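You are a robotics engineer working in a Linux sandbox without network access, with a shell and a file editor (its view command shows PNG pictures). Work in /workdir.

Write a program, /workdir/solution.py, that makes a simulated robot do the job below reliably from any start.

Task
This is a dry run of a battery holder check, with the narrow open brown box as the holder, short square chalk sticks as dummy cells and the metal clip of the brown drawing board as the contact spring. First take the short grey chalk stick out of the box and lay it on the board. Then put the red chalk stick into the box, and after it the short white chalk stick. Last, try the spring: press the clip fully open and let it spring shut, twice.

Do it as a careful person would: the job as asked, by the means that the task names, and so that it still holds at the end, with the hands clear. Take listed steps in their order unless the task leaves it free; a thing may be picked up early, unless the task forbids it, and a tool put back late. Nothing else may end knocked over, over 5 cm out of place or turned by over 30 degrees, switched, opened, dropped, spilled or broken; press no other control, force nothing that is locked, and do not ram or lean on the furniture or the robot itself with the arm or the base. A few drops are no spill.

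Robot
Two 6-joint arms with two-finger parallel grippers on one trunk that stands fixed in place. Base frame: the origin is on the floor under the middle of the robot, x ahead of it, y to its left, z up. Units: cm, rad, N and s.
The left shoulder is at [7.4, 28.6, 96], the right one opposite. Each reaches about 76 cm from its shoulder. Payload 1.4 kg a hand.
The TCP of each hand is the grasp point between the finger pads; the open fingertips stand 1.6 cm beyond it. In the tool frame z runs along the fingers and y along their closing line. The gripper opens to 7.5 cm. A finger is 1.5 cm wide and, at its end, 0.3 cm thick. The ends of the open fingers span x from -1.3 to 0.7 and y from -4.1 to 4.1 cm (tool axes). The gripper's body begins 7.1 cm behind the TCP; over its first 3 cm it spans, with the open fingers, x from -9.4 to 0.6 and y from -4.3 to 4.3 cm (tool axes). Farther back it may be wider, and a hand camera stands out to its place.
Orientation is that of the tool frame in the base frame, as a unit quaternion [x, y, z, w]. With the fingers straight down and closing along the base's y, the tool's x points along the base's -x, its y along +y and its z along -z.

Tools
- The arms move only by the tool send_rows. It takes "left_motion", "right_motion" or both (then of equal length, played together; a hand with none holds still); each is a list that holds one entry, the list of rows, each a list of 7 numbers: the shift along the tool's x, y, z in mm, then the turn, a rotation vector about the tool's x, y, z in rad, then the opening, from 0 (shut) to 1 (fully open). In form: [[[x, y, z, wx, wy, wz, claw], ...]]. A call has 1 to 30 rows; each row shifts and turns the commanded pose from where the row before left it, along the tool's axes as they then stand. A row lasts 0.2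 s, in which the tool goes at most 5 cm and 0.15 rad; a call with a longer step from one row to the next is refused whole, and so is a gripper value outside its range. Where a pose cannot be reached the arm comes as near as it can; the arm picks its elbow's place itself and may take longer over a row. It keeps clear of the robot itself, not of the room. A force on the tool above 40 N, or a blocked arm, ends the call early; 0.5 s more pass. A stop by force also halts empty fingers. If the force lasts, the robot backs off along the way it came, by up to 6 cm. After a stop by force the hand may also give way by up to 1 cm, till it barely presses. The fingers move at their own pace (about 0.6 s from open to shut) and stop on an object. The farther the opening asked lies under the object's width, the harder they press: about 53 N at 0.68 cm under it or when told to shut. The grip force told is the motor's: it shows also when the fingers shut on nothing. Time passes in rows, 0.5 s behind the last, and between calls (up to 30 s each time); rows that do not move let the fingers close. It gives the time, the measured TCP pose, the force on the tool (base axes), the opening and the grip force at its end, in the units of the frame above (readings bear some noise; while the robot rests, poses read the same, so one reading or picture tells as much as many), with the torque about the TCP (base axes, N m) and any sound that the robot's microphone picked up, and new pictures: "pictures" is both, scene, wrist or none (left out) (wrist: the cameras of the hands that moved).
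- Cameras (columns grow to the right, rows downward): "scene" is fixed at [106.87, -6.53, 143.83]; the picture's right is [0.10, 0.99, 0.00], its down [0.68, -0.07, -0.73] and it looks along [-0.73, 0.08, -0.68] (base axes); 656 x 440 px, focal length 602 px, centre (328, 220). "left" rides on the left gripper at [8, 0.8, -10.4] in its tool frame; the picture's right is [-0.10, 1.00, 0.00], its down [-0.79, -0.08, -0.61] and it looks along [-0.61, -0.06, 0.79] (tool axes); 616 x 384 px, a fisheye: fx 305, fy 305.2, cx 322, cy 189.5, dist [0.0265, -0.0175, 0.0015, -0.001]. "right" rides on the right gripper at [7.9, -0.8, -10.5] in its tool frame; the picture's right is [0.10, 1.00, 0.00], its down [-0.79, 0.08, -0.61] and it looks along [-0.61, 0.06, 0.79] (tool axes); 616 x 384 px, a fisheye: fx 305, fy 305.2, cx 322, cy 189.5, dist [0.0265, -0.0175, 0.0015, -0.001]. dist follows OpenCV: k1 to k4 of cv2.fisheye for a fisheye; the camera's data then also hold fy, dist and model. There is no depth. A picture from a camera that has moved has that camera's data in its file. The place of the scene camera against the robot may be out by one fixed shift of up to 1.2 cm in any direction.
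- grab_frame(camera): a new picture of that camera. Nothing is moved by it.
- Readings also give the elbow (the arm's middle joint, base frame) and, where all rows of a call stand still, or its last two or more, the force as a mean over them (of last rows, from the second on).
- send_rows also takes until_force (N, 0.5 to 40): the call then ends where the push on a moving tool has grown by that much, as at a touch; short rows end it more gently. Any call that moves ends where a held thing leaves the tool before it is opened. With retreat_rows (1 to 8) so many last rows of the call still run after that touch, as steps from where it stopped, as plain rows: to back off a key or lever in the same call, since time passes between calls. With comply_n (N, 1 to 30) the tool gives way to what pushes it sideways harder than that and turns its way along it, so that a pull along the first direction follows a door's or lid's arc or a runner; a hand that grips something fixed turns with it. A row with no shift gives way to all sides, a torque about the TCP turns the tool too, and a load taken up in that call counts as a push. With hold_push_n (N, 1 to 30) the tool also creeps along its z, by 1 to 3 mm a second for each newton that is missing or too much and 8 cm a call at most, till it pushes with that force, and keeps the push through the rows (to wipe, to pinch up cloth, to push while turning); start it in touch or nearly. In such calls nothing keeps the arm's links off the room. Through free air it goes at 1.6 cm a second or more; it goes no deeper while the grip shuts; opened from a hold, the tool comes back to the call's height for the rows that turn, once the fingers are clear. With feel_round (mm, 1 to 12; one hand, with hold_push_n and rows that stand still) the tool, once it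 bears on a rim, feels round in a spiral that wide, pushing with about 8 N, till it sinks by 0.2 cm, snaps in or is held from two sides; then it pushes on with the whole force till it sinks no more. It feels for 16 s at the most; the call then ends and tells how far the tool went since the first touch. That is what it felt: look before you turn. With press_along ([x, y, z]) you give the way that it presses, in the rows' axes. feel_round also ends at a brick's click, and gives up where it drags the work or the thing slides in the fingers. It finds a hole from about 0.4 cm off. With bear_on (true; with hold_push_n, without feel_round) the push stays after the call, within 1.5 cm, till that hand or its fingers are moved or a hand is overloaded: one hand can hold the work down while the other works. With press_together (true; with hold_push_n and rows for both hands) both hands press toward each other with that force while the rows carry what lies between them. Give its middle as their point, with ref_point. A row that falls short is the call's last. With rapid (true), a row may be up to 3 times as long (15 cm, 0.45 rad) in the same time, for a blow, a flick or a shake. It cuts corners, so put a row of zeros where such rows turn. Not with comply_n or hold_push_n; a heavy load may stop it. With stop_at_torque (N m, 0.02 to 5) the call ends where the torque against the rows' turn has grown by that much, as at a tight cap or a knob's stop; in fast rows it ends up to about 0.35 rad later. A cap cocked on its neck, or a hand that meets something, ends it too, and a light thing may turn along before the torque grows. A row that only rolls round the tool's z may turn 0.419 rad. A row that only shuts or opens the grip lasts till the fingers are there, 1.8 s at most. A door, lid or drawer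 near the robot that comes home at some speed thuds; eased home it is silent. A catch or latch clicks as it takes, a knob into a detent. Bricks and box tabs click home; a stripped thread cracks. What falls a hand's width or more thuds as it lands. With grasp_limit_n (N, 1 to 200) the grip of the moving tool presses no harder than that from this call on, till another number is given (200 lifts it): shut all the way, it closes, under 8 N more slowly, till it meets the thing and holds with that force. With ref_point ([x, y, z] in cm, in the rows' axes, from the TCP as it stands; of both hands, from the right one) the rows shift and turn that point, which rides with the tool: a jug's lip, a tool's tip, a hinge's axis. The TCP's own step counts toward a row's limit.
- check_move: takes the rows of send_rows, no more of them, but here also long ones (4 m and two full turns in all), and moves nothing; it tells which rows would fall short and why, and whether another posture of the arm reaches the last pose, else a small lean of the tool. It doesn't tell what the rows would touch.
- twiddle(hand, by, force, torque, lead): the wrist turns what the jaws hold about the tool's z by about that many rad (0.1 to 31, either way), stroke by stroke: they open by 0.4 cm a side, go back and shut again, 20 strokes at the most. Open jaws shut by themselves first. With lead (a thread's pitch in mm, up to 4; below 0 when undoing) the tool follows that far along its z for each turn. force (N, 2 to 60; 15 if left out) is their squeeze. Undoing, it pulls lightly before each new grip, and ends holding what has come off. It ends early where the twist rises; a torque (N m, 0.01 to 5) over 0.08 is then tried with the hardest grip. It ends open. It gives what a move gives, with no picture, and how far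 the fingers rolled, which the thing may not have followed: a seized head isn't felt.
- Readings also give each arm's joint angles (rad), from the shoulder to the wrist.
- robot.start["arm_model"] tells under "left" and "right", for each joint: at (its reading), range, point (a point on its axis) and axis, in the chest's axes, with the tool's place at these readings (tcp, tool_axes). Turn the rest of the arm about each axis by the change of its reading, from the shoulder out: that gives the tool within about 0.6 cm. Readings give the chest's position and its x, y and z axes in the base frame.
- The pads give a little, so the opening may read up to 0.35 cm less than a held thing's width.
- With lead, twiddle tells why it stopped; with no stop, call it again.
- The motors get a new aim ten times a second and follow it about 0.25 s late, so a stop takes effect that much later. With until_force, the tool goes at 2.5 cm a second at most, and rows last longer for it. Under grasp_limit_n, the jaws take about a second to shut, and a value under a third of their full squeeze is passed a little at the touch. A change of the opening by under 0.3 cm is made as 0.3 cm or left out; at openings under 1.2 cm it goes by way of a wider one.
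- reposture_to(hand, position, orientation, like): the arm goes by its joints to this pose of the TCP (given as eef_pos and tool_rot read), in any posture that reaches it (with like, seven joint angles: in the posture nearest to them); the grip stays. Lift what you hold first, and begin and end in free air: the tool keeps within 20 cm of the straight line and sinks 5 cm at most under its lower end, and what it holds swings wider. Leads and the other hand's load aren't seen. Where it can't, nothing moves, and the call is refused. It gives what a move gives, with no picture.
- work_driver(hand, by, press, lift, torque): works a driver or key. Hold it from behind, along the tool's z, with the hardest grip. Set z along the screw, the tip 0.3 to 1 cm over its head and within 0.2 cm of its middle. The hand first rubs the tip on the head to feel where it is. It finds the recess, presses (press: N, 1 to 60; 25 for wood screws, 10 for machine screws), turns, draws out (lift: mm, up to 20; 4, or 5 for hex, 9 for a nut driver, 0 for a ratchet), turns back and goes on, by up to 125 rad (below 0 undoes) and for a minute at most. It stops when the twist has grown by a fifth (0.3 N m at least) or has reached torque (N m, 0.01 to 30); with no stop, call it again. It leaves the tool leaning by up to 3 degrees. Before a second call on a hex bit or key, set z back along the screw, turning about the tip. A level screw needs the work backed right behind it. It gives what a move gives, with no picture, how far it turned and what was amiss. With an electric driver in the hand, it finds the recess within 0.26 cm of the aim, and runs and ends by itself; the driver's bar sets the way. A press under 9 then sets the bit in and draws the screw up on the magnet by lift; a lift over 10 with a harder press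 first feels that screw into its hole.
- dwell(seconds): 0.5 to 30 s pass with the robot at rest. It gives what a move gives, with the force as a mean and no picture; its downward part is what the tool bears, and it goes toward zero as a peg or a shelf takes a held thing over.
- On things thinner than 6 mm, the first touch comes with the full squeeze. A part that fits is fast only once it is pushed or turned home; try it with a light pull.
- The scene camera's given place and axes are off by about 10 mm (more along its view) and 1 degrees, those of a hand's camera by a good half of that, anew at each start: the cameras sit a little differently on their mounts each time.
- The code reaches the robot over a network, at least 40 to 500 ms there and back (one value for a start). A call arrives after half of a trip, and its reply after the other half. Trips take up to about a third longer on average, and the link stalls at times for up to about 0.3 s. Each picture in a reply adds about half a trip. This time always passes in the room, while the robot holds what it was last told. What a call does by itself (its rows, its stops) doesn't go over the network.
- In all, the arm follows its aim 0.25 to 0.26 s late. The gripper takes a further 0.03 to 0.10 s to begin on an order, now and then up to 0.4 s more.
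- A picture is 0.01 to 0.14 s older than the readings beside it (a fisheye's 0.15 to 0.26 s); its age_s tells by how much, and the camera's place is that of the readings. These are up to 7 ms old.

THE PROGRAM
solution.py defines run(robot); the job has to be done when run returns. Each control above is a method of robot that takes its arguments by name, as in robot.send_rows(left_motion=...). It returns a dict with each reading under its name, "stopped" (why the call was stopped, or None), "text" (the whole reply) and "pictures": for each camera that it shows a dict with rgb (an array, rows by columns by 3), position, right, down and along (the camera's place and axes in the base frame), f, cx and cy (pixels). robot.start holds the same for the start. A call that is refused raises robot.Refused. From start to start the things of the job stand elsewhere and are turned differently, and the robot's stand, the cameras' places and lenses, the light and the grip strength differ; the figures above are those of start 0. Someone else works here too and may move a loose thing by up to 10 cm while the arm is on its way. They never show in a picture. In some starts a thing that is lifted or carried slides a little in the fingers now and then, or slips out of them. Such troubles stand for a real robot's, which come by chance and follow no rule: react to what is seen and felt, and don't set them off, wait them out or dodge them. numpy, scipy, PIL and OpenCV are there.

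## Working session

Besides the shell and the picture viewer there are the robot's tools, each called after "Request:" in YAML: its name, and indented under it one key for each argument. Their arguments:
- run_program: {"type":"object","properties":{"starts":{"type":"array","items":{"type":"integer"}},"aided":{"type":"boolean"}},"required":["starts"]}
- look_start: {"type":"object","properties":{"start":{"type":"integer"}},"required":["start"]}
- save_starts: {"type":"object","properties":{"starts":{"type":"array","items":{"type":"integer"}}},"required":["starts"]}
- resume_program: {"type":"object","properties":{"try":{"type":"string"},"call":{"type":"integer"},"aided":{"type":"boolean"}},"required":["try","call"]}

Start 0 reads:
time_s: 0.0
left_eef_pos: [26.85, 5.26, 95.0]
left_tool_rot: [0.002, 1.0, 0.0, 0.003]
left_force: [-0.9, -0.7, -0.3]
left_wrist_torque: [-0.03, -0.02, 0.01]
left_gripper_width: 7.49
left_grasp_force: 0.0
left_joint angles: [0.777, 0.312, 0.0, 1.58, 1.244, 1.574, 0.773]
left_elbow: [13.19, 22.88, 121.1]
right_eef_pos: [29.69, -15.14, 100.4]
right_tool_rot: [0.0, 1.0, 0.003, -0.001]
right_force: [0.0, 0.0, -1.0]
right_wrist_torque: [-0.01, 0.02, 0.01]
right_gripper_width: 7.49
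right_grasp_force: 0.0
right_joint angles: [0.483, 0.176, 0.0, 1.539, 1.424, 1.564, 0.483]
right_elbow: [11.91, -26.91, 122.01]
chest position: [0.02, -0.03, 96.01]
chest axes: [[1.0, -0.0002, 0.0], [0.0002, 1.0, 0.0], [0.0, 0.0, 1.0]]
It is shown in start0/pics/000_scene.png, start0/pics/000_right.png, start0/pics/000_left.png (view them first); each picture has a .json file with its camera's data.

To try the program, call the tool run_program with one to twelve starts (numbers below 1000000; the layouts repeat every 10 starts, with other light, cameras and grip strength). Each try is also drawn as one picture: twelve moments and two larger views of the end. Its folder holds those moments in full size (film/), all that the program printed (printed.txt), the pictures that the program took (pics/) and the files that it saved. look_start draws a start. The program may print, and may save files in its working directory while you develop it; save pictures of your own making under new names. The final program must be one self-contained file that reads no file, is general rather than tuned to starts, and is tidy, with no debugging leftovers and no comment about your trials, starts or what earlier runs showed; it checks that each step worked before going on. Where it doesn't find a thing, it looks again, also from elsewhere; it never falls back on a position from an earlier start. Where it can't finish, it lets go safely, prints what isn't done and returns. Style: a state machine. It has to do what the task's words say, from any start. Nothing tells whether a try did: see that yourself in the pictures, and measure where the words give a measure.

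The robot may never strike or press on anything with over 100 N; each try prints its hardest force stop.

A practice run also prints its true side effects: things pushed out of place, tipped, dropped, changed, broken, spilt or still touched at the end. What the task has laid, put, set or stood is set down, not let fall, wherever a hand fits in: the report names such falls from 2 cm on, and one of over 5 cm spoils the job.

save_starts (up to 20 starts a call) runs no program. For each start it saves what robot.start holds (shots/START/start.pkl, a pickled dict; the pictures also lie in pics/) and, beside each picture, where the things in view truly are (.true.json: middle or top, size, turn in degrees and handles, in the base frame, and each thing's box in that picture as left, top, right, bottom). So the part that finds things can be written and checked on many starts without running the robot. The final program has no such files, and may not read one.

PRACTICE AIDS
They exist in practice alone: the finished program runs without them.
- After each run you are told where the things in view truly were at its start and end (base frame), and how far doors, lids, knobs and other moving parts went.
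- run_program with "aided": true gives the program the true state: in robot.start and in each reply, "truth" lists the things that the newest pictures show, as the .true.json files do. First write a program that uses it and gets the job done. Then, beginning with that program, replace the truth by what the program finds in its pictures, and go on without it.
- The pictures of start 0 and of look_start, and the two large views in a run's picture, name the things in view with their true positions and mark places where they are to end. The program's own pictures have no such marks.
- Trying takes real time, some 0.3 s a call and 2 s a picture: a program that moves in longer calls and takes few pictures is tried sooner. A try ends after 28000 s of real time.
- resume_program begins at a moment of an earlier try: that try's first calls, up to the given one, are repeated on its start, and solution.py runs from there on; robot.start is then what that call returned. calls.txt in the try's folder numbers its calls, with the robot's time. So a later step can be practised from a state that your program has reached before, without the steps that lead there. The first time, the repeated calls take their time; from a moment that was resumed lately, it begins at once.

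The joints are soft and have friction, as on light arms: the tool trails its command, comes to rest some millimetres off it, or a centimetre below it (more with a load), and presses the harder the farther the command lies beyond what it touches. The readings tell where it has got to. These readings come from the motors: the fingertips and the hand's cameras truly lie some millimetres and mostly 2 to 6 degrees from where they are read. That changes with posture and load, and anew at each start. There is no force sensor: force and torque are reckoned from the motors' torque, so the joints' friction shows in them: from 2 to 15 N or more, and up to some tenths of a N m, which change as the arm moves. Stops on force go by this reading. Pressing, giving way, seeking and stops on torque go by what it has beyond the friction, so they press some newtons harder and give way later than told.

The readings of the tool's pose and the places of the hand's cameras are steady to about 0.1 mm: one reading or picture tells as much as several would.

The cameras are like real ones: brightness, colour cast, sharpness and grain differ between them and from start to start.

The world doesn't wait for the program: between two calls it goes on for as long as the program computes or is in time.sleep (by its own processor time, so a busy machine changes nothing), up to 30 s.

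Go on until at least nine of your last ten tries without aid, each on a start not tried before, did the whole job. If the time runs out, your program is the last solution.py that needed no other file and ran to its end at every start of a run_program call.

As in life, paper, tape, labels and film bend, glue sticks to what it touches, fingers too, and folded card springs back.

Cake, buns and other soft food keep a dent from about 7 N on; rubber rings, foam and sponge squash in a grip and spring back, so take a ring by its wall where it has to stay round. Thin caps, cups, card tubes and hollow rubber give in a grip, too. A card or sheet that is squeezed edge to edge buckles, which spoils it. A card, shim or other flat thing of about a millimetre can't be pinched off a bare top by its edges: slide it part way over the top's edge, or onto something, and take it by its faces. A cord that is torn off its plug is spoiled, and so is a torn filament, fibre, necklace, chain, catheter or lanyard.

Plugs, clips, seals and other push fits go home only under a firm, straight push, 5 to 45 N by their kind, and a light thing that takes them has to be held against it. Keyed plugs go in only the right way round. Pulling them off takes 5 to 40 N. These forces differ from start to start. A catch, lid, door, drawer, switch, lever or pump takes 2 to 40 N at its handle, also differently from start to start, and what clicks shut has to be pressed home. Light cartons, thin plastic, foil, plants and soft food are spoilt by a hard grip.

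```bash
cd /workdir; ls -laR . | head -50; cat start0/pics/*.json; nproc; python3 -c "import sys, cv2, numpy, scipy; print(sys.version, cv2.__version__, numpy.__version__, scipy.__version__)"
```

```text
.:
total 16
drwxr-xr-x  4 agent agent 4096 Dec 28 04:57 .
drwxr-xr-x 22 root  root  4096 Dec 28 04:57 ..
drwxr-xr-x  2 agent agent 4096 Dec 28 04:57 pics
drwxr-xr-x  3 agent agent 4096 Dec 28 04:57 start0

./pics:
total 8
drwxr-xr-x 2 agent agent 4096 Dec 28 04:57 .
drwxr-xr-x 4 agent agent 4096 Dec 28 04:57 ..

./start0:
total 12
drwxr-xr-x 3 agent agent 4096 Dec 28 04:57 .
drwxr-xr-x 4 agent agent 4096 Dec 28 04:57 ..
drwxr-xr-x 2 agent agent 4096 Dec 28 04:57 pics

./start0/pics:
total 1088
drwxr-xr-x 2 agent agent   4096 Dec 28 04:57 .
drwxr-xr-x 3 agent agent   4096 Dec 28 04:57 ..
-rw-r--r-- 1 agent agent    272 Jan  1  1970 000_left.json
-rw-r--r-- 1 agent agent 325095 Jan  1  1970 000_left.png
-rw-r--r-- 1 agent agent    272 Jan  1  1970 000_right.json
-rw-r--r-- 1 agent agent 328262 Jan  1  1970 000_right.png
-rw-r--r-- 1 agent agent    194 Jan  1  1970 000_scene.json
-rw-r--r-- 1 agent agent 433846 Jan  1  1970 000_scene.png
{"position": [18.87, 5.93, 105.33], "right": [0.1019, 0.9948, 0.0009], "down": [0.7832, -0.0808, 0.6166], "along": [0.6134, -0.0621, -0.7873], "f": 305.0, "cx": 322.0, "cy": 189.5, "fy": 305.2, "dist": [0.0265, -0.0175, 0.0015, -0.001], "model": "fisheye", "age_s": 0.211}{"position": [21.73, -15.96, 110.89], "right": [-0.097, 0.9952, 0.0079], "down": [0.7876, 0.0719, 0.6119], "along": [0.6084, 0.0656, -0.7909], "f": 305.0, "cx": 322.0, "cy": 189.5, "fy": 305.2, "dist": [0.0265, -0.0175, 0.0015, -0.001], "model": "fisheye", "age_s": 0.197}{"position": [106.87, -6.53, 143.83], "right": [0.1043, 0.9945, 0.0], "down": [0.678, -0.0711, -0.7316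], "along": [-0.7276, 0.0763, -0.6817], "f": 602.5, "cx": 328.0, "cy": 220.0, "age_s": 0.06}2
3.13.15 (main, Aug  5 2026, 12:25:43) [GCC 15.3.0] 4.12.0 2.3.5 1.16.1
```

View /workdir/start0/pics/000_scene.png

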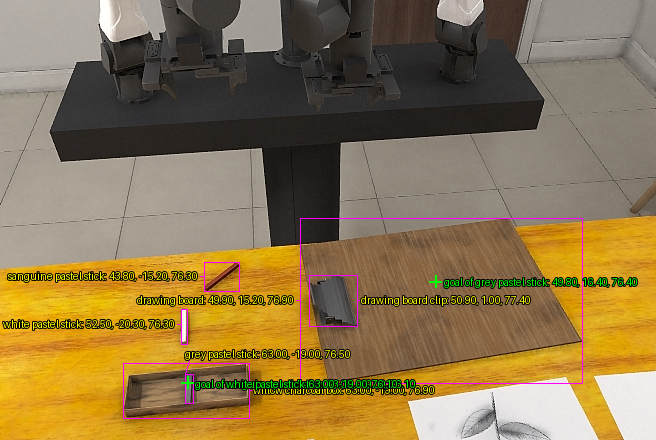

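View /workdir/start0/pics/000_right.png

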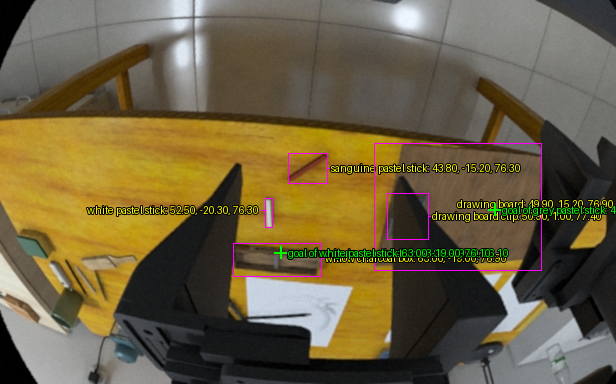

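View /workdir/start0/pics/000_left.png

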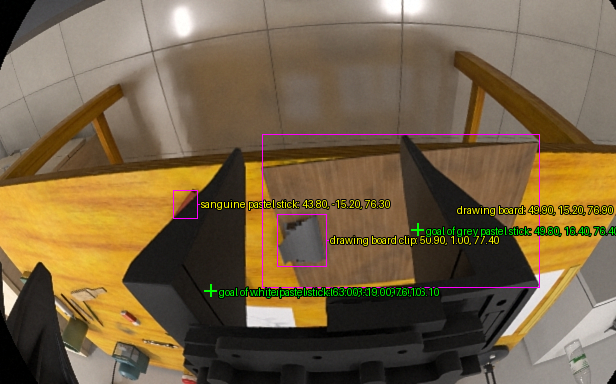

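Request:
save_starts:
  starts: [0,1,2,3,4,5,6,7,8,9,10,11,12,13,14,15,16,17,18,19]

```text
shots/0: start.pkl, pics/000_scene.true.json, pics/000_right.true.json, pics/000_left.true.json
shots/1: start.pkl, pics/000_scene.true.json, pics/000_right.true.json, pics/000_left.true.json
shots/2: start.pkl, pics/000_scene.true.json, pics/000_right.true.json, pics/000_left.true.json
shots/3: start.pkl, pics/000_scene.true.json, pics/000_right.true.json, pics/000_left.true.json
shots/4: start.pkl, pics/000_scene.true.json, pics/000_right.true.json, pics/000_left.true.json
shots/5: start.pkl, pics/000_scene.true.json, pics/000_right.true.json, pics/000_left.true.json
shots/6: start.pkl, pics/000_scene.true.json, pics/000_right.true.json, pics/000_left.true.json
shots/7: start.pkl, pics/000_scene.true.json, pics/000_right.true.json, pics/000_left.true.json
shots/8: start.pkl, pics/000_scene.true.json, pics/000_right.true.json, pics/000_left.true.json
shots/9: start.pkl, pics/000_scene.true.json, pics/000_right.true.json, pics/000_left.true.json
shots/10: start.pkl, pics/000_scene.true.json, pics/000_right.true.json, pics/000_left.true.json
shots/11: start.pkl, pics/000_scene.true.json, pics/000_right.true.json, pics/000_left.true.json
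shots/12: start.pkl, pics/000_scene.true.json, pics/000_right.true.json, pics/000_left.true.json
shots/13: start.pkl, pics/000_scene.true.json, pics/000_right.true.json, pics/000_left.true.json
shots/14: start.pkl, pics/000_scene.true.json, pics/000_right.true.json, pics/000_left.true.json
shots/15: start.pkl, pics/000_scene.true.json, pics/000_right.true.json, pics/000_left.true.json
shots/16: start.pkl, pics/000_scene.true.json, pics/000_right.true.json, pics/000_left.true.json
shots/17: start.pkl, pics/000_scene.true.json, pics/000_right.true.json, pics/000_left.true.json
shots/18: start.pkl, pics/000_scene.true.json, pics/000_right.true.json, pics/000_left.true.json
shots/19: start.pkl, pics/000_scene.true.json, pics/000_right.true.json, pics/000_left.true.json
```

```bash
cd /workdir; ls shots/0 shots/0/pics; cat shots/0/pics/000_scene.true.json; echo; cat shots/0/pics/000_right.true.json; echo; python3 -c "
import pickle
d=pickle.load(open('shots/0/start.pkl','rb'))
for k,v in d.items():
    if k=='pictures':
        for c,p in v.items(): print(c,{a:(b.shape if hasattr(b,'shape') else b) for a,b in p.items()})
    else: print(k,repr(v))
"
```

```text
shots/0:
pics
start.pkl

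shots/0/pics:
000_left.json
000_left.png
000_left.true.json
000_right.json
000_right.png
000_right.true.json
000_scene.json
000_scene.png
000_scene.true.json
{"time_s": 0.0, "things": [{"name": "grey pastel stick", "centre": [63.0, -19.0, 76.5], "size": [4.7, 0.6, 0.6], "yaw": 0.0, "tilt": 0, "foot_top_z": [76.1, 76.8], "box": [185, 374, 193, 403]}, {"name": "drawing board", "top": [49.8, 16.4, 76.4], "size": [24.4, 31.0], "yaw": -176.0}, {"name": "sanguine pastel stick", "centre": [43.8, -15.2, 76.3], "size": [6.5, 0.6, 0.6], "yaw": -47.0, "tilt": 0, "foot_top_z": [76.0, 76.6], "box": [204, 262, 239, 291]}, {"name": "willow box", "top": [63.0, -19.0, 76.1], "size": [14.4, 4.4], "yaw": -90.0}, {"name": "white pastel stick", "centre": [52.5, -20.3, 76.3], "size": [5.6, 0.6, 0.6], "yaw": 3.0, "tilt": 0, "foot_top_z": [76.0, 76.6], "box": [181, 309, 187, 344]}, {"name": "drawing board clip", "centre": [50.9, 1.0, 77.4], "handles": [[51.1, -1.8, 78.8]], "moves": "turns", "axis": [1.0, 0.07, 0.0], "pivot": [51.0, -0.4, 77.4], "now": -0.0, "shut_open": [0.0, 32.0], "box": [309, 275, 357, 326]}, {"name": "drawing board", "centre": [49.9, 15.2, 76.9], "size": [25.0, 35.0, 1.8], "yaw": -176.0, "tilt": 0, "foot_top_z": [76.0, 77.8], "box": [300, 218, 582, 383]}, {"name": "willow charcoal box", "centre": [63.0, -19.0, 76.9], "size": [15.0, 5.0, 1.8], "yaw": -90.0, "tilt": 0, "foot_top_z": [76.0, 77.8], "box": [123, 363, 249, 418]}]}
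{"time_s": 0.0, "things": [{"name": "grey pastel stick", "centre": [63.0, -19.0, 76.5], "size": [4.7, 0.6, 0.6], "yaw": 0.0, "tilt": 0, "foot_top_z": [76.1, 76.8]}, {"name": "drawing board", "top": [49.8, 16.4, 76.4], "size": [24.4, 31.0], "yaw": -176.0}, {"name": "sanguine pastel stick", "centre": [43.8, -15.2, 76.3], "size": [6.5, 0.6, 0.6], "yaw": -47.0, "tilt": 0, "foot_top_z": [76.0, 76.6], "box": [288, 153, 327, 183]}, {"name": "willow box", "top": [63.0, -19.0, 76.1], "size": [14.4, 4.4], "yaw": -90.0}, {"name": "white pastel stick", "centre": [52.5, -20.3, 76.3], "size": [5.6, 0.6, 0.6], "yaw": 3.0, "tilt": 0, "foot_top_z": [76.0, 76.6], "box": [265, 198, 272, 227]}, {"name": "drawing board clip", "centre": [50.9, 1.0, 77.4], "handles": [[51.1, -1.8, 78.8]], "moves": "turns", "axis": [1.0, 0.07, 0.0], "pivot": [51.0, -0.4, 77.4], "now": -0.0, "shut_open": [0.0, 32.0], "box": [387, 193, 428, 239]}, {"name": "drawing board", "centre": [49.9, 15.2, 76.9], "size": [25.0, 35.0, 1.8], "yaw": -176.0, "tilt": 0, "foot_top_z": [76.0, 77.8], "box": [374, 143, 541, 270]}, {"name": "willow charcoal box", "centre": [63.0, -19.0, 76.9], "size": [15.0, 5.0, 1.8], "yaw": -90.0, "tilt": 0, "foot_top_z": [76.0, 77.8], "box": [233, 243, 321, 276]}]}
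stopped None
text 'time_s: 0.0\nleft_eef_pos: [26.85, 5.26, 95.0]\nleft_tool_rot: [0.002, 1.0, 0.0, 0.003]\nleft_force: [-0.9, -0.7, -0.3]\nleft_wrist_torque: [-0.03, -0.02, 0.01]\nleft_gripper_width: 7.49\nleft_grasp_force: 0.0\nleft_joint angles: [0.777, 0.312, 0.0, 1.58, 1.244, 1.574, 0.773]\nleft_elbow: [13.19, 22.88, 121.1]\nright_eef_pos: [29.69, -15.14, 100.4]\nright_tool_rot: [0.0, 1.0, 0.003, -0.001]\nright_force: [0.0, 0.0, -1.0]\nright_wrist_torque: [-0.01, 0.02, 0.01]\nright_gripper_width: 7.49\nright_grasp_force: 0.0\nright_joint angles: [0.483, 0.176, 0.0, 1.539, 1.424, 1.564, 0.483]\nright_elbow: [11.91, -26.91, 122.01]\nchest position: [0.02, -0.03, 96.01]\nchest axes: [[1.0, -0.0002, 0.0], [0.0002, 1.0, 0.0], [0.0, 0.0, 1.0]]'
time_s 0.0
left_eef_pos [26.85, 5.26, 95.0]
left_tool_rot [0.002, 1.0, 0.0, 0.003]
left_force [-0.9, -0.7, -0.3]
left_wrist_torque [-0.03, -0.02, 0.01]
left_gripper_width 7.49
left_grasp_force 0.0
left_joint angles [0.777, 0.312, 0.0, 1.58, 1.244, 1.574, 0.773]
left_elbow [13.19, 22.88, 121.1]
right_eef_pos [29.69, -15.14, 100.4]
right_tool_rot [0.0, 1.0, 0.003, -0.001]
right_force [0.0, 0.0, -1.0]
right_wrist_torque [-0.01, 0.02, 0.01]
right_gripper_width 7.49
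right_grasp_force 0.0
right_joint angles [0.483, 0.176, 0.0, 1.539, 1.424, 1.564, 0.483]
right_elbow [11.91, -26.91, 122.01]
chest position [0.02, -0.03, 96.01]
chest axes [[1.0, -0.0002, 0.0], [0.0002, 1.0, 0.0], [0.0, 0.0, 1.0]]
scene {'position': (3,), 'right': (3,), 'down': (3,), 'along': (3,), 'f': 602.5, 'cx': 328.0, 'cy': 220.0, 'age_s': 0.06, 'rgb': (440, 656, 3)}
right {'position': (3,), 'right': (3,), 'down': (3,), 'along': (3,), 'f': 305.0, 'cx': 322.0, 'cy': 189.5, 'fy': 305.2, 'dist': (4,), 'model': 'fisheye', 'age_s': 0.197, 'rgb': (384, 616, 3)}
left {'position': (3,), 'right': (3,), 'down': (3,), 'along': (3,), 'f': 305.0, 'cx': 322.0, 'cy': 189.5, 'fy': 305.2, 'dist': (4,), 'model': 'fisheye', 'age_s': 0.211, 'rgb': (384, 616, 3)}
arm_model {'left': {'at': [0.77702, 0.31259, 0.0, 1.57987, 1.24477, 1.57446, 0.77336], 'range': [[-2.58309, 3.01942], [-1.53589, 2.05949], [0.0, 0.0], [0.03491, 3.05433], [-1.53589, 1.53589], [0.03491, 3.10669], [-2.05949, 2.05949]], 'point': [[6.0, 30.0, -4.09], [7.42, 28.6, 0.0], [7.42, 28.6, 0.0], [13.21, 22.9, 25.12], [31.14, 5.28, 23.07], [33.98, 2.49, 15.69], [31.18, 5.25, 12.14]], 'axis': [[0.0, 0.0, -1.0], [0.7011, 0.713, 0.0], [0.0, 0.0, 0.0], [0.7011, 0.713, 0.0], [0.7011, 0.713, 0.0], [0.713, -0.7011, 0.0044], [-0.0057, 0.0005, 1.0]], 'slides': [False, False, False, False, False, False, False], 'tcp': [26.86, 5.26, -0.99], 'tool_axes': [[-1.0, 0.0036, -0.0057], [0.0036, 1.0, -0.0005], [0.0057, -0.0005, -1.0]]}, 'right': {'at': [0.48328, 0.1761, 0.0, 1.53868, 1.42436, 1.56399, 0.48293], 'range': [[-2.58309, 3.01942], [-1.53589, 2.05949], [0.0, 0.0], [0.03491, 3.05433], [-1.53589, 1.53589], [0.03491, 3.10669], [-2.05949, 2.05949]], 'point': [[6.0, -30.0, -4.09], [7.77, -29.07, 0.0], [7.77, -29.07, 0.0], [11.86, -26.92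, 25.99], [34.09, -15.25, 28.42], [37.61, -13.41, 21.03], [34.11, -15.22, 17.49]], 'axis': [[0.0, 0.0, 1.0], [-0.4648, 0.8854, 0.0], [0.0, 0.0, 0.0], [-0.4648, 0.8854, 0.0], [-0.4648, 0.8854, 0.0], [-0.8854, -0.4648, -0.0025], [-0.0009, 0.0071, -1.0]], 'slides': [False, False, False, False, False, False, False], 'tcp': [29.7, -15.13, 4.39], 'tool_axes': [[-1.0, -0.0004, 0.0009], [-0.0004, 1.0, 0.0071], [-0.0009, 0.0071, -1.0]]}}
```

```bash
cd /workdir; mkdir -p tmp; python3 -c "
import cv2, numpy as np
for name,rng in (('a',range(0,6)),('b',range(6,12)),('c',range(12,18))):
    ims=[cv2.resize(cv2.imread(f'shots/{i}/pics/000_scene.png'),(656,440)) for i in rng]
    for i,im in zip(rng,ims): cv2.putText(im,str(i),(10,30),0,1,(0,0,255),2)
    cv2.imwrite(f'tmp/scene_{name}.png',np.vstack([np.hstack(ims[:2]),np.hstack(ims[2:4]),np.hstack(ims[4:])]))
"
```

```text
(no output)
```

View /workdir/tmp/scene_a.png

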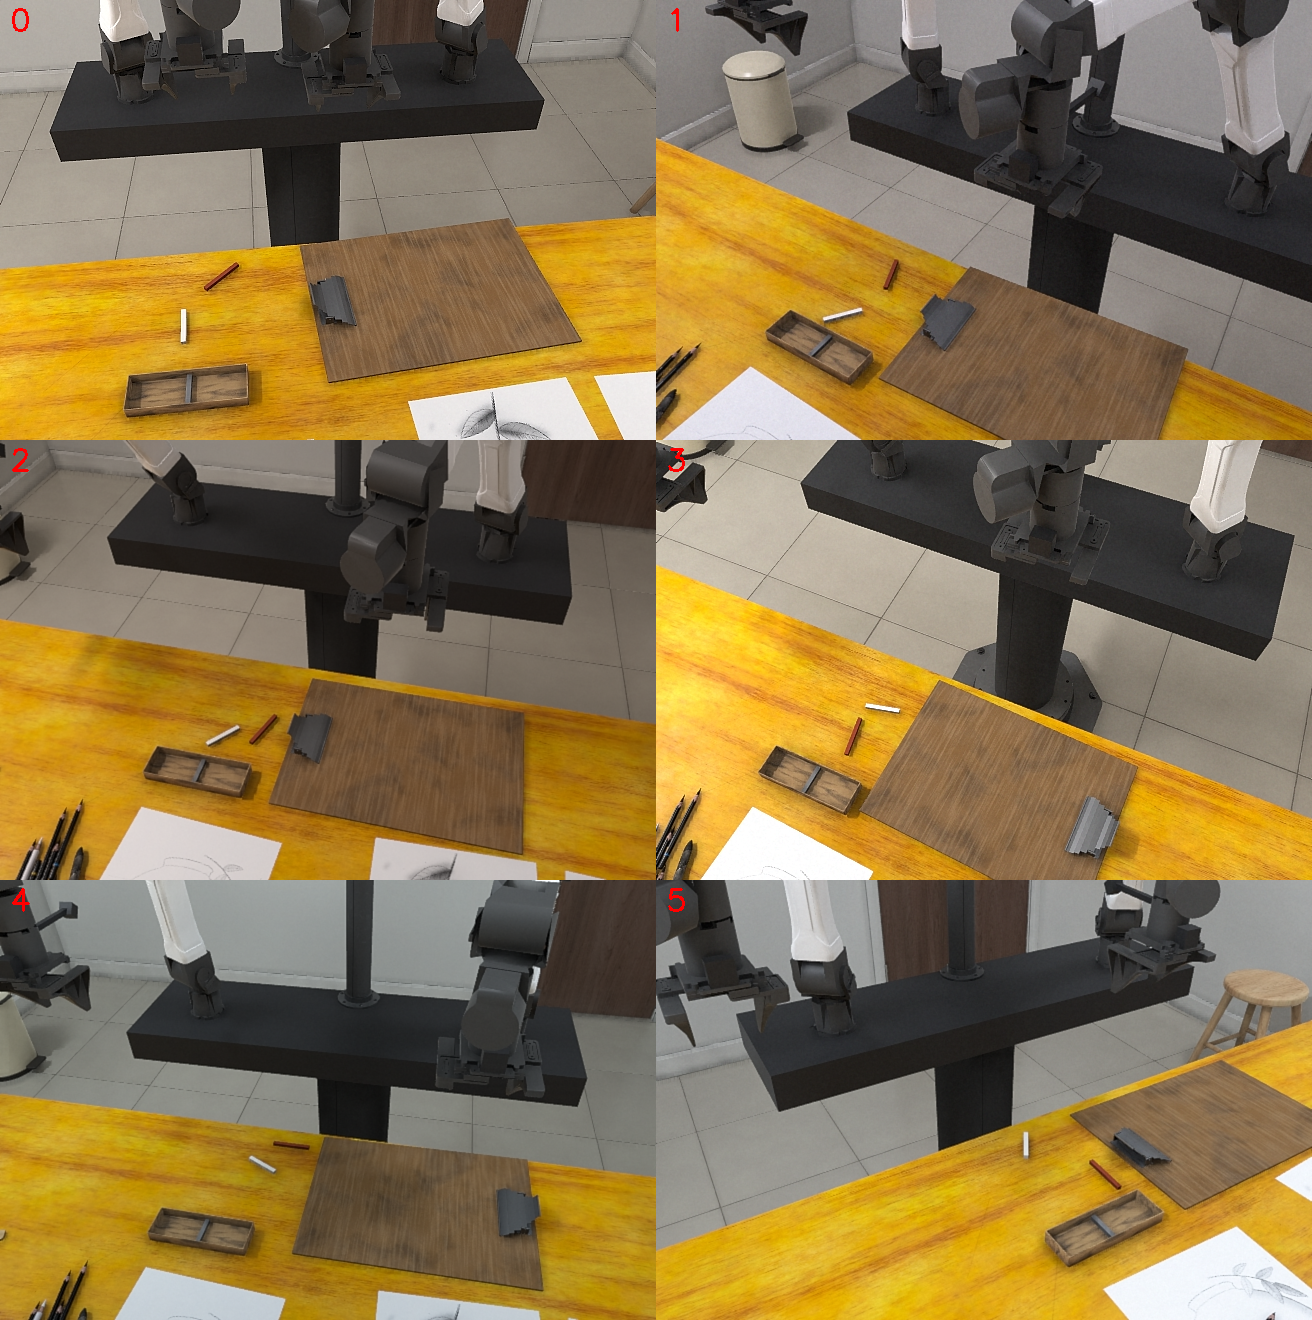

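View /workdir/tmp/scene_b.png

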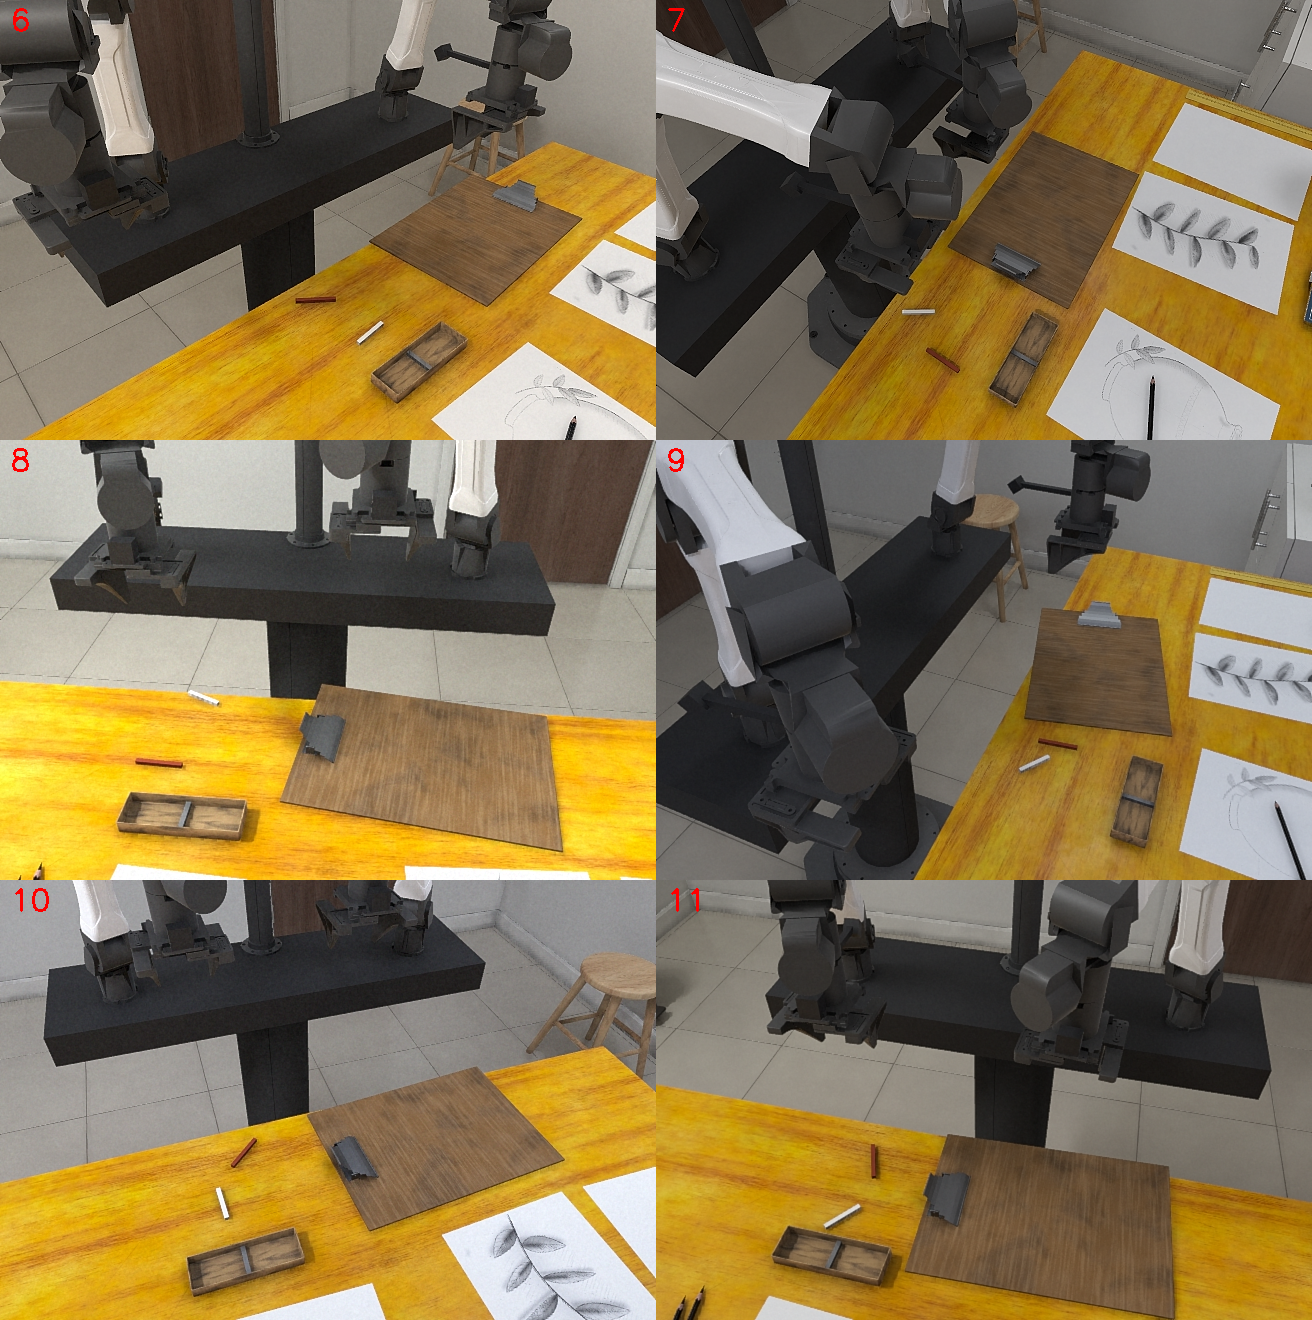

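```bash
cd /workdir; python3 -c "
import json,pickle
for i in range(20):
    t=json.load(open(f'shots/{i}/pics/000_scene.true.json'))['things']
    d=pickle.load(open(f'shots/{i}/start.pkl','rb'))
    print('==',i,d['left_eef_pos'],d['right_eef_pos'],d['chest position'],d['pictures']['scene']['position'],d['pictures']['scene']['f'],d['pictures']['left']['f'])
    if i<11:
      for x in t:
        print('   ',{k:v for k,v in x.items() if k not in('box','tilt','moves','now')})
"
```

```text
== 0 [26.85, 5.26, 95.0] [29.69, -15.14, 100.4] [0.02, -0.03, 96.01] [106.87  -6.53 143.83] 602.5 305.0
    {'name': 'grey pastel stick', 'centre': [63.0, -19.0, 76.5], 'size': [4.7, 0.6, 0.6], 'yaw': 0.0, 'foot_top_z': [76.1, 76.8]}
    {'name': 'drawing board', 'top': [49.8, 16.4, 76.4], 'size': [24.4, 31.0], 'yaw': -176.0}
    {'name': 'sanguine pastel stick', 'centre': [43.8, -15.2, 76.3], 'size': [6.5, 0.6, 0.6], 'yaw': -47.0, 'foot_top_z': [76.0, 76.6]}
    {'name': 'willow box', 'top': [63.0, -19.0, 76.1], 'size': [14.4, 4.4], 'yaw': -90.0}
    {'name': 'white pastel stick', 'centre': [52.5, -20.3, 76.3], 'size': [5.6, 0.6, 0.6], 'yaw': 3.0, 'foot_top_z': [76.0, 76.6]}
    {'name': 'drawing board clip', 'centre': [50.9, 1.0, 77.4], 'handles': [[51.1, -1.8, 78.8]], 'axis': [1.0, 0.07, 0.0], 'pivot': [51.0, -0.4, 77.4], 'shut_open': [0.0, 32.0]}
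    {'name': 'drawing board', 'centre': [49.9, 15.2, 76.9], 'size': [25.0, 35.0, 1.8], 'yaw': -176.0, 'foot_top_z': [76.0, 77.8]}
    {'name': 'willow charcoal box', 'centre': [63.0, -19.0, 76.9], 'size': [15.0, 5.0, 1.8], 'yaw': -90.0, 'foot_top_z': [76.0, 77.8]}
== 1 [32.64, 6.78, 95.1] [24.59, -48.17, 101.17] [-0.0, 0.01, 96.0] [ 94.64  31.51 142.28] 604.4 305.0
    {'name': 'grey pastel stick', 'centre': [58.0, -14.0, 76.5], 'size': [4.7, 0.6, 0.6], 'yaw': 0.0, 'foot_top_z': [76.1, 76.8]}
    {'name': 'drawing board', 'top': [44.5, 14.1, 76.4], 'size': [24.4, 31.0], 'yaw': -178.0}
    {'name': 'sanguine pastel stick', 'centre': [40.9, -14.7, 76.3], 'size': [6.5, 0.6, 0.6], 'yaw': 22.0, 'foot_top_z': [76.0, 76.6]}
    {'name': 'willow box', 'top': [58.0, -14.0, 76.1], 'size': [14.4, 4.4], 'yaw': -90.0}
    {'name': 'white pastel stick', 'centre': [51.6, -15.3, 76.3], 'size': [5.6, 0.6, 0.6], 'yaw': 142.0, 'foot_top_z': [76.0, 76.6]}
    {'name': 'drawing board clip', 'centre': [45.1, -1.3, 77.4], 'handles': [[45.2, -4.1, 78.8]], 'axis': [1.0, 0.04, 0.0], 'pivot': [45.2, -2.7, 77.4], 'shut_open': [0.0, 32.0]}
    {'name': 'drawing board', 'centre': [44.5, 12.9, 76.9], 'size': [25.0, 35.0, 1.8], 'yaw': -178.0, 'foot_top_z': [76.0, 77.8]}
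    {'name': 'willow charcoal box', 'centre': [58.0, -14.0, 76.9], 'size': [15.0, 5.0, 1.8], 'yaw': -90.0, 'foot_top_z': [76.0, 77.8]}
== 2 [36.37, 15.31, 95.04] [34.1, -50.64, 95.08] [-0.01, -0.0, 96.03] [102.97  22.23 149.98] 604.4 305.0
    {'name': 'grey pastel stick', 'centre': [58.0, -9.0, 76.5], 'size': [4.7, 0.6, 0.6], 'yaw': 0.0, 'foot_top_z': [76.1, 76.8]}
    {'name': 'drawing board', 'top': [48.0, 21.2, 76.4], 'size': [24.4, 31.0], 'yaw': -180.0}
    {'name': 'sanguine pastel stick', 'centre': [47.9, -2.2, 76.3], 'size': [6.5, 0.6, 0.6], 'yaw': 161.0, 'foot_top_z': [76.0, 76.6]}
    {'name': 'willow box', 'top': [58.0, -9.0, 76.1], 'size': [14.4, 4.4], 'yaw': -90.0}
    {'name': 'white pastel stick', 'centre': [50.6, -7.9, 76.3], 'size': [5.6, 0.6, 0.6], 'yaw': -41.0, 'foot_top_z': [76.0, 76.6]}
    {'name': 'drawing board clip', 'centre': [48.0, 5.8, 77.4], 'handles': [[48.0, 3.0, 78.8]], 'axis': [1.0, 0.0, 0.0], 'pivot': [48.0, 4.4, 77.4], 'shut_open': [0.0, 32.0]}
    {'name': 'drawing board', 'centre': [48.0, 20.0, 76.9], 'size': [25.0, 35.0, 1.8], 'yaw': -180.0, 'foot_top_z': [76.0, 77.8]}
    {'name': 'willow charcoal box', 'centre': [58.0, -9.0, 76.9], 'size': [15.0, 5.0, 1.8], 'yaw': -90.0, 'foot_top_z': [76.0, 77.8]}
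    {'name': 'sandpaper block', 'centre': [67.0, -47.0, 76.4], 'size': [18.0, 3.6, 0.9], 'yaw': -70.0, 'foot_top_z': [76.0, 76.9]}
    {'name': 'sponge', 'centre': [65.5, -71.0, 77.6], 'corners': [[68.8, -75.3, 76.3], [68.2, -66.3, 76.3], [62.2, -66.7, 76.3], [62.8, -75.7, 77.7]], 'top_z': 79.2}
== 3 [25.88, 9.12, 101.19] [33.28, -52.13, 95.09] [0.0, 0.01, 95.99] [ 81.92  22.72 164.41] 604.4 305.0
    {'name': 'grey pastel stick', 'centre': [63.0, -14.0, 76.5], 'size': [4.7, 0.6, 0.6], 'yaw': 0.0, 'foot_top_z': [76.1, 76.8]}
    {'name': 'drawing board', 'top': [52.4, 11.7, 76.4], 'size': [24.4, 31.0], 'yaw': -3.0}
    {'name': 'sanguine pastel stick', 'centre': [54.0, -11.9, 76.3], 'size': [6.5, 0.6, 0.6], 'yaw': -170.0, 'foot_top_z': [76.0, 76.6]}
    {'name': 'willow box', 'top': [63.0, -14.0, 76.1], 'size': [14.4, 4.4], 'yaw': -90.0}
    {'name': 'white pastel stick', 'centre': [47.8, -10.0, 76.3], 'size': [5.6, 0.6, 0.6], 'yaw': 104.0, 'foot_top_z': [76.0, 76.6]}
    {'name': 'drawing board clip', 'centre': [53.0, 27.1, 77.4], 'handles': [[53.1, 29.9, 78.8]], 'axis': [-1.0, 0.04, 0.0], 'pivot': [53.1, 28.5, 77.4], 'shut_open': [0.0, 32.0]}
    {'name': 'drawing board', 'centre': [52.4, 12.9, 76.9], 'size': [25.0, 35.0, 1.8], 'yaw': -3.0, 'foot_top_z': [76.0, 77.8]}
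    {'name': 'sandpaper block', 'centre': [72.0, -52.0, 76.4], 'size': [18.0, 3.6, 0.9], 'yaw': -70.0, 'foot_top_z': [76.0, 76.9]}
== 4 [35.67, 23.6, 97.1] [27.99, -44.41, 99.55] [-0.0, -0.01, 96.0] [ 98.16  15.57 142.37] 551.1 305.0
    {'name': 'grey pastel stick', 'centre': [53.0, -14.0, 76.5], 'size': [4.7, 0.6, 0.6], 'yaw': 0.0, 'foot_top_z': [76.1, 76.8]}
    {'name': 'drawing board', 'top': [41.0, 16.1, 76.4], 'size': [24.4, 31.0], 'yaw': 1.0}
    {'name': 'sanguine pastel stick', 'centre': [32.2, -5.7, 76.3], 'size': [6.5, 0.6, 0.6], 'yaw': 90.0, 'foot_top_z': [76.0, 76.6]}
    {'name': 'willow box', 'top': [53.0, -14.0, 76.1], 'size': [14.4, 4.4], 'yaw': -90.0}
    {'name': 'white pastel stick', 'centre': [37.7, -9.3, 76.3], 'size': [5.6, 0.6, 0.6], 'yaw': 65.0, 'foot_top_z': [76.0, 76.6]}
    {'name': 'drawing board clip', 'centre': [40.7, 31.5, 77.4], 'handles': [[40.7, 34.3, 78.8]], 'axis': [-1.0, -0.02, 0.0], 'pivot': [40.7, 32.9, 77.4], 'shut_open': [0.0, 32.0]}
    {'name': 'drawing board', 'centre': [41.0, 17.3, 76.9], 'size': [25.0, 35.0, 1.8], 'yaw': 1.0, 'foot_top_z': [76.0, 77.8]}
    {'name': 'finished leaf study', 'centre': [71.5, 24.5, 76.0], 'corners': [[86.9, 14.8, 76.2], [85.8, 35.7, 76.0], [56.1, 34.2, 76.0], [57.2, 13.2, 76.0]], 'top_z': 76.2, 'own_corners': [[56.1, 34.2, 76.0], [57.2, 13.2, 76.0], [86.9, 14.8, 76.2], [85.8, 35.7, 76.0]], 'lies_open': 1.0}
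    {'name': 'sandpaper block', 'centre': [62.0, -52.0, 76.4], 'size': [18.0, 3.6, 0.9], 'yaw': -70.0, 'foot_top_z': [76.0, 76.9]}
== 5 [31.39, 11.25, 95.04] [24.85, -47.88, 98.89] [-0.02, -0.02, 96.0] [ 96.4  -54.5  133.17] 604.4 305.0
    {'name': 'grey pastel stick', 'centre': [58.0, -14.0, 76.5], 'size': [4.7, 0.6, 0.6], 'yaw': 0.0, 'foot_top_z': [76.1, 76.8]}
    {'name': 'drawing board', 'top': [48.0, 16.2, 76.4], 'size': [24.4, 31.0], 'yaw': 180.0}
    {'name': 'sanguine pastel stick', 'centre': [49.8, -7.1, 76.3], 'size': [6.5, 0.6, 0.6], 'yaw': -2.0, 'foot_top_z': [76.0, 76.6]}
    {'name': 'willow box', 'top': [58.0, -14.0, 76.1], 'size': [14.4, 4.4], 'yaw': -90.0}
    {'name': 'white pastel stick', 'centre': [38.7, -13.0, 76.3], 'size': [5.6, 0.6, 0.6], 'yaw': 147.0, 'foot_top_z': [76.0, 76.6]}
    {'name': 'drawing board clip', 'centre': [48.0, 0.8, 77.4], 'handles': [[48.0, -2.0, 78.8]], 'axis': [1.0, 0.0, 0.0], 'pivot': [48.0, -0.6, 77.4], 'shut_open': [0.0, 32.0]}
    {'name': 'drawing board', 'centre': [48.0, 15.0, 76.9], 'size': [25.0, 35.0, 1.8], 'yaw': 180.0, 'foot_top_z': [76.0, 77.8]}
    {'name': 'willow charcoal box', 'centre': [58.0, -14.0, 76.9], 'size': [15.0, 5.0, 1.8], 'yaw': -90.0, 'foot_top_z': [76.0, 77.8]}
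== 6 [35.02, 17.92, 95.03] [26.81, -45.33, 100.12] [-0.0, -0.0, 96.01] [ 83.34 -60.82 137.14] 550.8 305.0
    {'name': 'grey pastel stick', 'centre': [53.0, -14.0, 76.5], 'size': [4.7, 0.6, 0.6], 'yaw': 0.0, 'foot_top_z': [76.1, 76.8]}
    {'name': 'drawing board', 'top': [39.0, 18.2, 76.4], 'size': [24.4, 31.0], 'yaw': 4.0}
    {'name': 'sanguine pastel stick', 'centre': [33.3, -16.6, 76.3], 'size': [6.5, 0.6, 0.6], 'yaw': 52.0, 'foot_top_z': [76.0, 76.6]}
    {'name': 'willow box', 'top': [53.0, -14.0, 76.1], 'size': [14.4, 4.4], 'yaw': -90.0}
    {'name': 'white pastel stick', 'centre': [44.3, -15.2, 76.3], 'size': [5.6, 0.6, 0.6], 'yaw': 95.0, 'foot_top_z': [76.0, 76.6]}
    {'name': 'drawing board clip', 'centre': [38.0, 33.6, 77.4], 'handles': [[37.8, 36.4, 78.8]], 'axis': [-1.0, -0.06, 0.0], 'pivot': [37.9, 35.0, 77.4], 'shut_open': [0.0, 32.0]}
    {'name': 'drawing board', 'centre': [38.9, 19.4, 76.9], 'size': [25.0, 35.0, 1.8], 'yaw': 4.0, 'foot_top_z': [76.0, 77.8]}
    {'name': 'willow charcoal box', 'centre': [53.0, -14.0, 76.9], 'size': [15.0, 5.0, 1.8], 'yaw': -90.0, 'foot_top_z': [76.0, 77.8]}
    {'name': 'finished leaf study', 'centre': [71.5, 24.5, 76.0], 'corners': [[86.9, 14.8, 76.2], [85.8, 35.7, 76.0], [56.1, 34.2, 76.0], [57.2, 13.2, 76.0]], 'top_z': 76.2, 'own_corners': [[56.1, 34.2, 76.0], [57.2, 13.2, 76.0], [86.9, 14.8, 76.2], [85.8, 35.7, 76.0]], 'lies_open': 1.0}
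    {'name': 'sandpaper block', 'centre': [62.0, -52.0, 76.4], 'size': [18.0, 3.6, 0.9], 'yaw': -70.0, 'foot_top_z': [76.0, 76.9]}
== 7 [32.61, 6.85, 95.14] [34.99, -17.84, 94.98] [0.0, 0.01, 95.98] [ 64.36 -40.02 154.  ] 482.3 305.0
    {'name': 'grey pastel stick', 'centre': [58.0, -14.0, 76.5], 'size': [4.7, 0.6, 0.6], 'yaw': 0.0, 'foot_top_z': [76.1, 76.8]}
    {'name': 'drawing board', 'top': [48.0, 16.2, 76.4], 'size': [24.4, 31.0], 'yaw': 180.0}
    {'name': 'sanguine pastel stick', 'centre': [46.7, -21.0, 76.3], 'size': [6.5, 0.6, 0.6], 'yaw': 177.0, 'foot_top_z': [76.0, 76.6]}
    {'name': 'willow box', 'top': [58.0, -14.0, 76.1], 'size': [14.4, 4.4], 'yaw': -90.0}
    {'name': 'white pastel stick', 'centre': [38.5, -16.1, 76.3], 'size': [5.6, 0.6, 0.6], 'yaw': 31.0, 'foot_top_z': [76.0, 76.6]}
    {'name': 'drawing board clip', 'centre': [48.0, 0.8, 77.4], 'handles': [[48.0, -2.0, 78.8]], 'axis': [1.0, 0.0, 0.0], 'pivot': [48.0, -0.6, 77.4], 'shut_open': [0.0, 32.0]}
    {'name': 'drawing board', 'centre': [48.0, 15.0, 76.9], 'size': [25.0, 35.0, 1.8], 'yaw': 180.0, 'foot_top_z': [76.0, 77.8]}
    {'name': 'willow charcoal box', 'centre': [58.0, -14.0, 76.9], 'size': [15.0, 5.0, 1.8], 'yaw': -90.0, 'foot_top_z': [76.0, 77.8]}
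== 8 [30.78, 13.08, 101.2] [35.04, -17.81, 94.99] [-0.0, -0.0, 95.98] [104.57  12.53 137.  ] 604.4 305.0
    {'name': 'grey pastel stick', 'centre': [58.0, -9.0, 76.5], 'size': [4.7, 0.6, 0.6], 'yaw': 0.0, 'foot_top_z': [76.1, 76.8]}
    {'name': 'drawing board', 'top': [44.2, 22.5, 76.4], 'size': [24.4, 31.0], 'yaw': 172.0}
    {'name': 'sanguine pastel stick', 'centre': [49.0, -15.0, 76.3], 'size': [6.5, 0.6, 0.6], 'yaw': 88.0, 'foot_top_z': [76.0, 76.6]}
    {'name': 'willow box', 'top': [58.0, -9.0, 76.1], 'size': [14.4, 4.4], 'yaw': -90.0}
    {'name': 'white pastel stick', 'centre': [34.7, -12.4, 76.3], 'size': [5.6, 0.6, 0.6], 'yaw': -114.0, 'foot_top_z': [76.0, 76.6]}
    {'name': 'drawing board clip', 'centre': [42.1, 7.2, 77.4], 'handles': [[41.8, 4.4, 78.8]], 'axis': [0.99, -0.13, 0.0], 'pivot': [42.0, 5.8, 77.4], 'shut_open': [0.0, 32.0]}
    {'name': 'drawing board', 'centre': [44.0, 21.3, 76.9], 'size': [25.0, 35.0, 1.8], 'yaw': 172.0, 'foot_top_z': [76.0, 77.8]}
    {'name': 'willow charcoal box', 'centre': [58.0, -9.0, 76.9], 'size': [15.0, 5.0, 1.8], 'yaw': -90.0, 'foot_top_z': [76.0, 77.8]}
    {'name': 'soft charcoal pencil', 'centre': [71.7, -22.5, 76.3], 'size': [12.3, 0.7, 0.7], 'yaw': -170.0, 'foot_top_z': [76.0, 76.7]}
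== 9 [33.65, 20.34, 94.91] [27.22, -45.36, 98.88] [-0.01, 0.01, 96.01] [ 58.61 -73.29 146.11] 569.1 305.0
    {'name': 'grey pastel stick', 'centre': [58.0, -14.0, 76.5], 'size': [4.7, 0.6, 0.6], 'yaw': 0.0, 'foot_top_z': [76.1, 76.8]}
    {'name': 'drawing board', 'top': [45.1, 14.7, 76.4], 'size': [24.4, 31.0], 'yaw': 13.0}
    {'name': 'sanguine pastel stick', 'centre': [43.7, -7.6, 76.3], 'size': [6.5, 0.6, 0.6], 'yaw': -172.0, 'foot_top_z': [76.0, 76.6]}
    {'name': 'willow box', 'top': [58.0, -14.0, 76.1], 'size': [14.4, 4.4], 'yaw': -90.0}
    {'name': 'white pastel stick', 'centre': [41.5, -13.1, 76.3], 'size': [5.6, 0.6, 0.6], 'yaw': 53.0, 'foot_top_z': [76.0, 76.6]}
    {'name': 'drawing board clip', 'centre': [41.6, 29.8, 77.4], 'handles': [[41.0, 32.5, 78.8]], 'axis': [-0.97, -0.22, 0.0], 'pivot': [41.3, 31.1, 77.4], 'shut_open': [0.0, 32.0]}
    {'name': 'drawing board', 'centre': [44.8, 15.9, 76.9], 'size': [25.0, 35.0, 1.8], 'yaw': 13.0, 'foot_top_z': [76.0, 77.8]}
== 10 [25.5, 9.4, 101.31] [27.76, -18.46, 100.81] [-0.01, 0.0, 95.99] [103.03 -20.79 143.84] 529.1 305.0
    {'name': 'grey pastel stick', 'centre': [63.0, -19.0, 76.5], 'size': [4.7, 0.6, 0.6], 'yaw': 0.0, 'foot_top_z': [76.1, 76.8]}
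    {'name': 'drawing board', 'top': [49.8, 16.4, 76.4], 'size': [24.4, 31.0], 'yaw': -176.0}
    {'name': 'sanguine pastel stick', 'centre': [43.8, -15.2, 76.3], 'size': [6.5, 0.6, 0.6], 'yaw': -47.0, 'foot_top_z': [76.0, 76.6]}
    {'name': 'willow box', 'top': [63.0, -19.0, 76.1], 'size': [14.4, 4.4], 'yaw': -90.0}
    {'name': 'white pastel stick', 'centre': [52.5, -20.3, 76.3], 'size': [5.6, 0.6, 0.6], 'yaw': 3.0, 'foot_top_z': [76.0, 76.6]}
    {'name': 'drawing board clip', 'centre': [50.9, 1.0, 77.4], 'handles': [[51.1, -1.8, 78.8]], 'axis': [1.0, 0.07, 0.0], 'pivot': [51.0, -0.4, 77.4], 'shut_open': [0.0, 32.0]}
    {'name': 'drawing board', 'centre': [49.9, 15.2, 76.9], 'size': [25.0, 35.0, 1.8], 'yaw': -176.0, 'foot_top_z': [76.0, 77.8]}
    {'name': 'willow charcoal box', 'centre': [63.0, -19.0, 76.9], 'size': [15.0, 5.0, 1.8], 'yaw': -90.0, 'foot_top_z': [76.0, 77.8]}
== 11 [30.91, 12.34, 95.01] [34.07, -19.54, 94.99] [-0.01, -0.0, 95.99] [ 95.65  14.22 147.14] 604.4 305.0
== 12 [34.18, 20.15, 95.06] [30.31, -14.01, 98.14] [-0.01, -0.02, 96.0] [ 95.33  42.81 139.69] 604.4 305.0
== 13 [25.7, 8.8, 100.59] [33.1, -51.74, 95.02] [-0.0, 0.02, 96.0] [ 64.83  61.82 137.13] 565.7 305.0
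== 14 [36.84, 24.16, 95.03] [34.88, -49.59, 95.12] [0.0, 0.02, 96.02] [ 74.41 -40.49 162.21] 490.2 305.0
== 15 [31.56, 10.54, 99.06] [24.87, -47.91, 101.75] [0.01, -0.01, 96.01] [103.8   15.04 140.58] 604.4 305.0
== 16 [31.31, 11.29, 95.05] [33.59, -51.27, 95.13] [-0.01, -0.02, 96.0] [ 91.49  31.33 149.7 ] 604.4 305.0
== 17 [26.41, 7.06, 99.49] [36.91, -24.75, 94.97] [0.0, 0.0, 96.01] [ 91.9   18.32 148.89] 590.1 305.0
== 18 [25.27, 10.13, 101.02] [33.99, -19.95, 97.65] [-0.01, -0.01, 95.98] [101.19   7.98 141.25] 594.6 305.0
== 19 [33.94, 20.22, 94.99] [27.27, -45.42, 99.29] [0.0, -0.01, 96.0] [ 86.04 -62.45 140.93] 549.7 305.0
```

```bash
cd /workdir; python3 -c "
import cv2, numpy as np, json
def crop(i,cam,name,pad=18,S=320):
    im=cv2.imread(f'shots/{i}/pics/000_{cam}.png')
    for t in json.load(open(f'shots/{i}/pics/000_{cam}.true.json'))['things']:
        if t['name']==name and 'box' in t:
            l,tp,r,b=t['box']; c=((l+r)/2,(tp+b)/2); h=max(r-l,b-tp)/2+pad
            s=S/(2*h); M=np.array([[s,0,S/2-s*c[0]],[0,s,S/2-s*c[1]]])
            return cv2.warpAffine(im,M,(S,S),flags=cv2.INTER_CUBIC)
    return np.zeros((S,S,3),np.uint8)
a=[crop(i,'scene','drawing board clip') for i in (0,1,2,3,4,5,6,7,8,9,11,13)]
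cv2.imwrite('tmp/clips.png',np.vstack([np.hstack(a[i:i+4]) for i in (0,4,8)]))
a=[cv2.imread(f'shots/{i}/pics/000_{c}.png') for i in (0,7,8) for c in ('left','right')]
cv2.imwrite('tmp/wr.png',np.vstack([np.hstack(a[i:i+2]) for i in (0,2,4)]))
"
```

```text
(no output)
```

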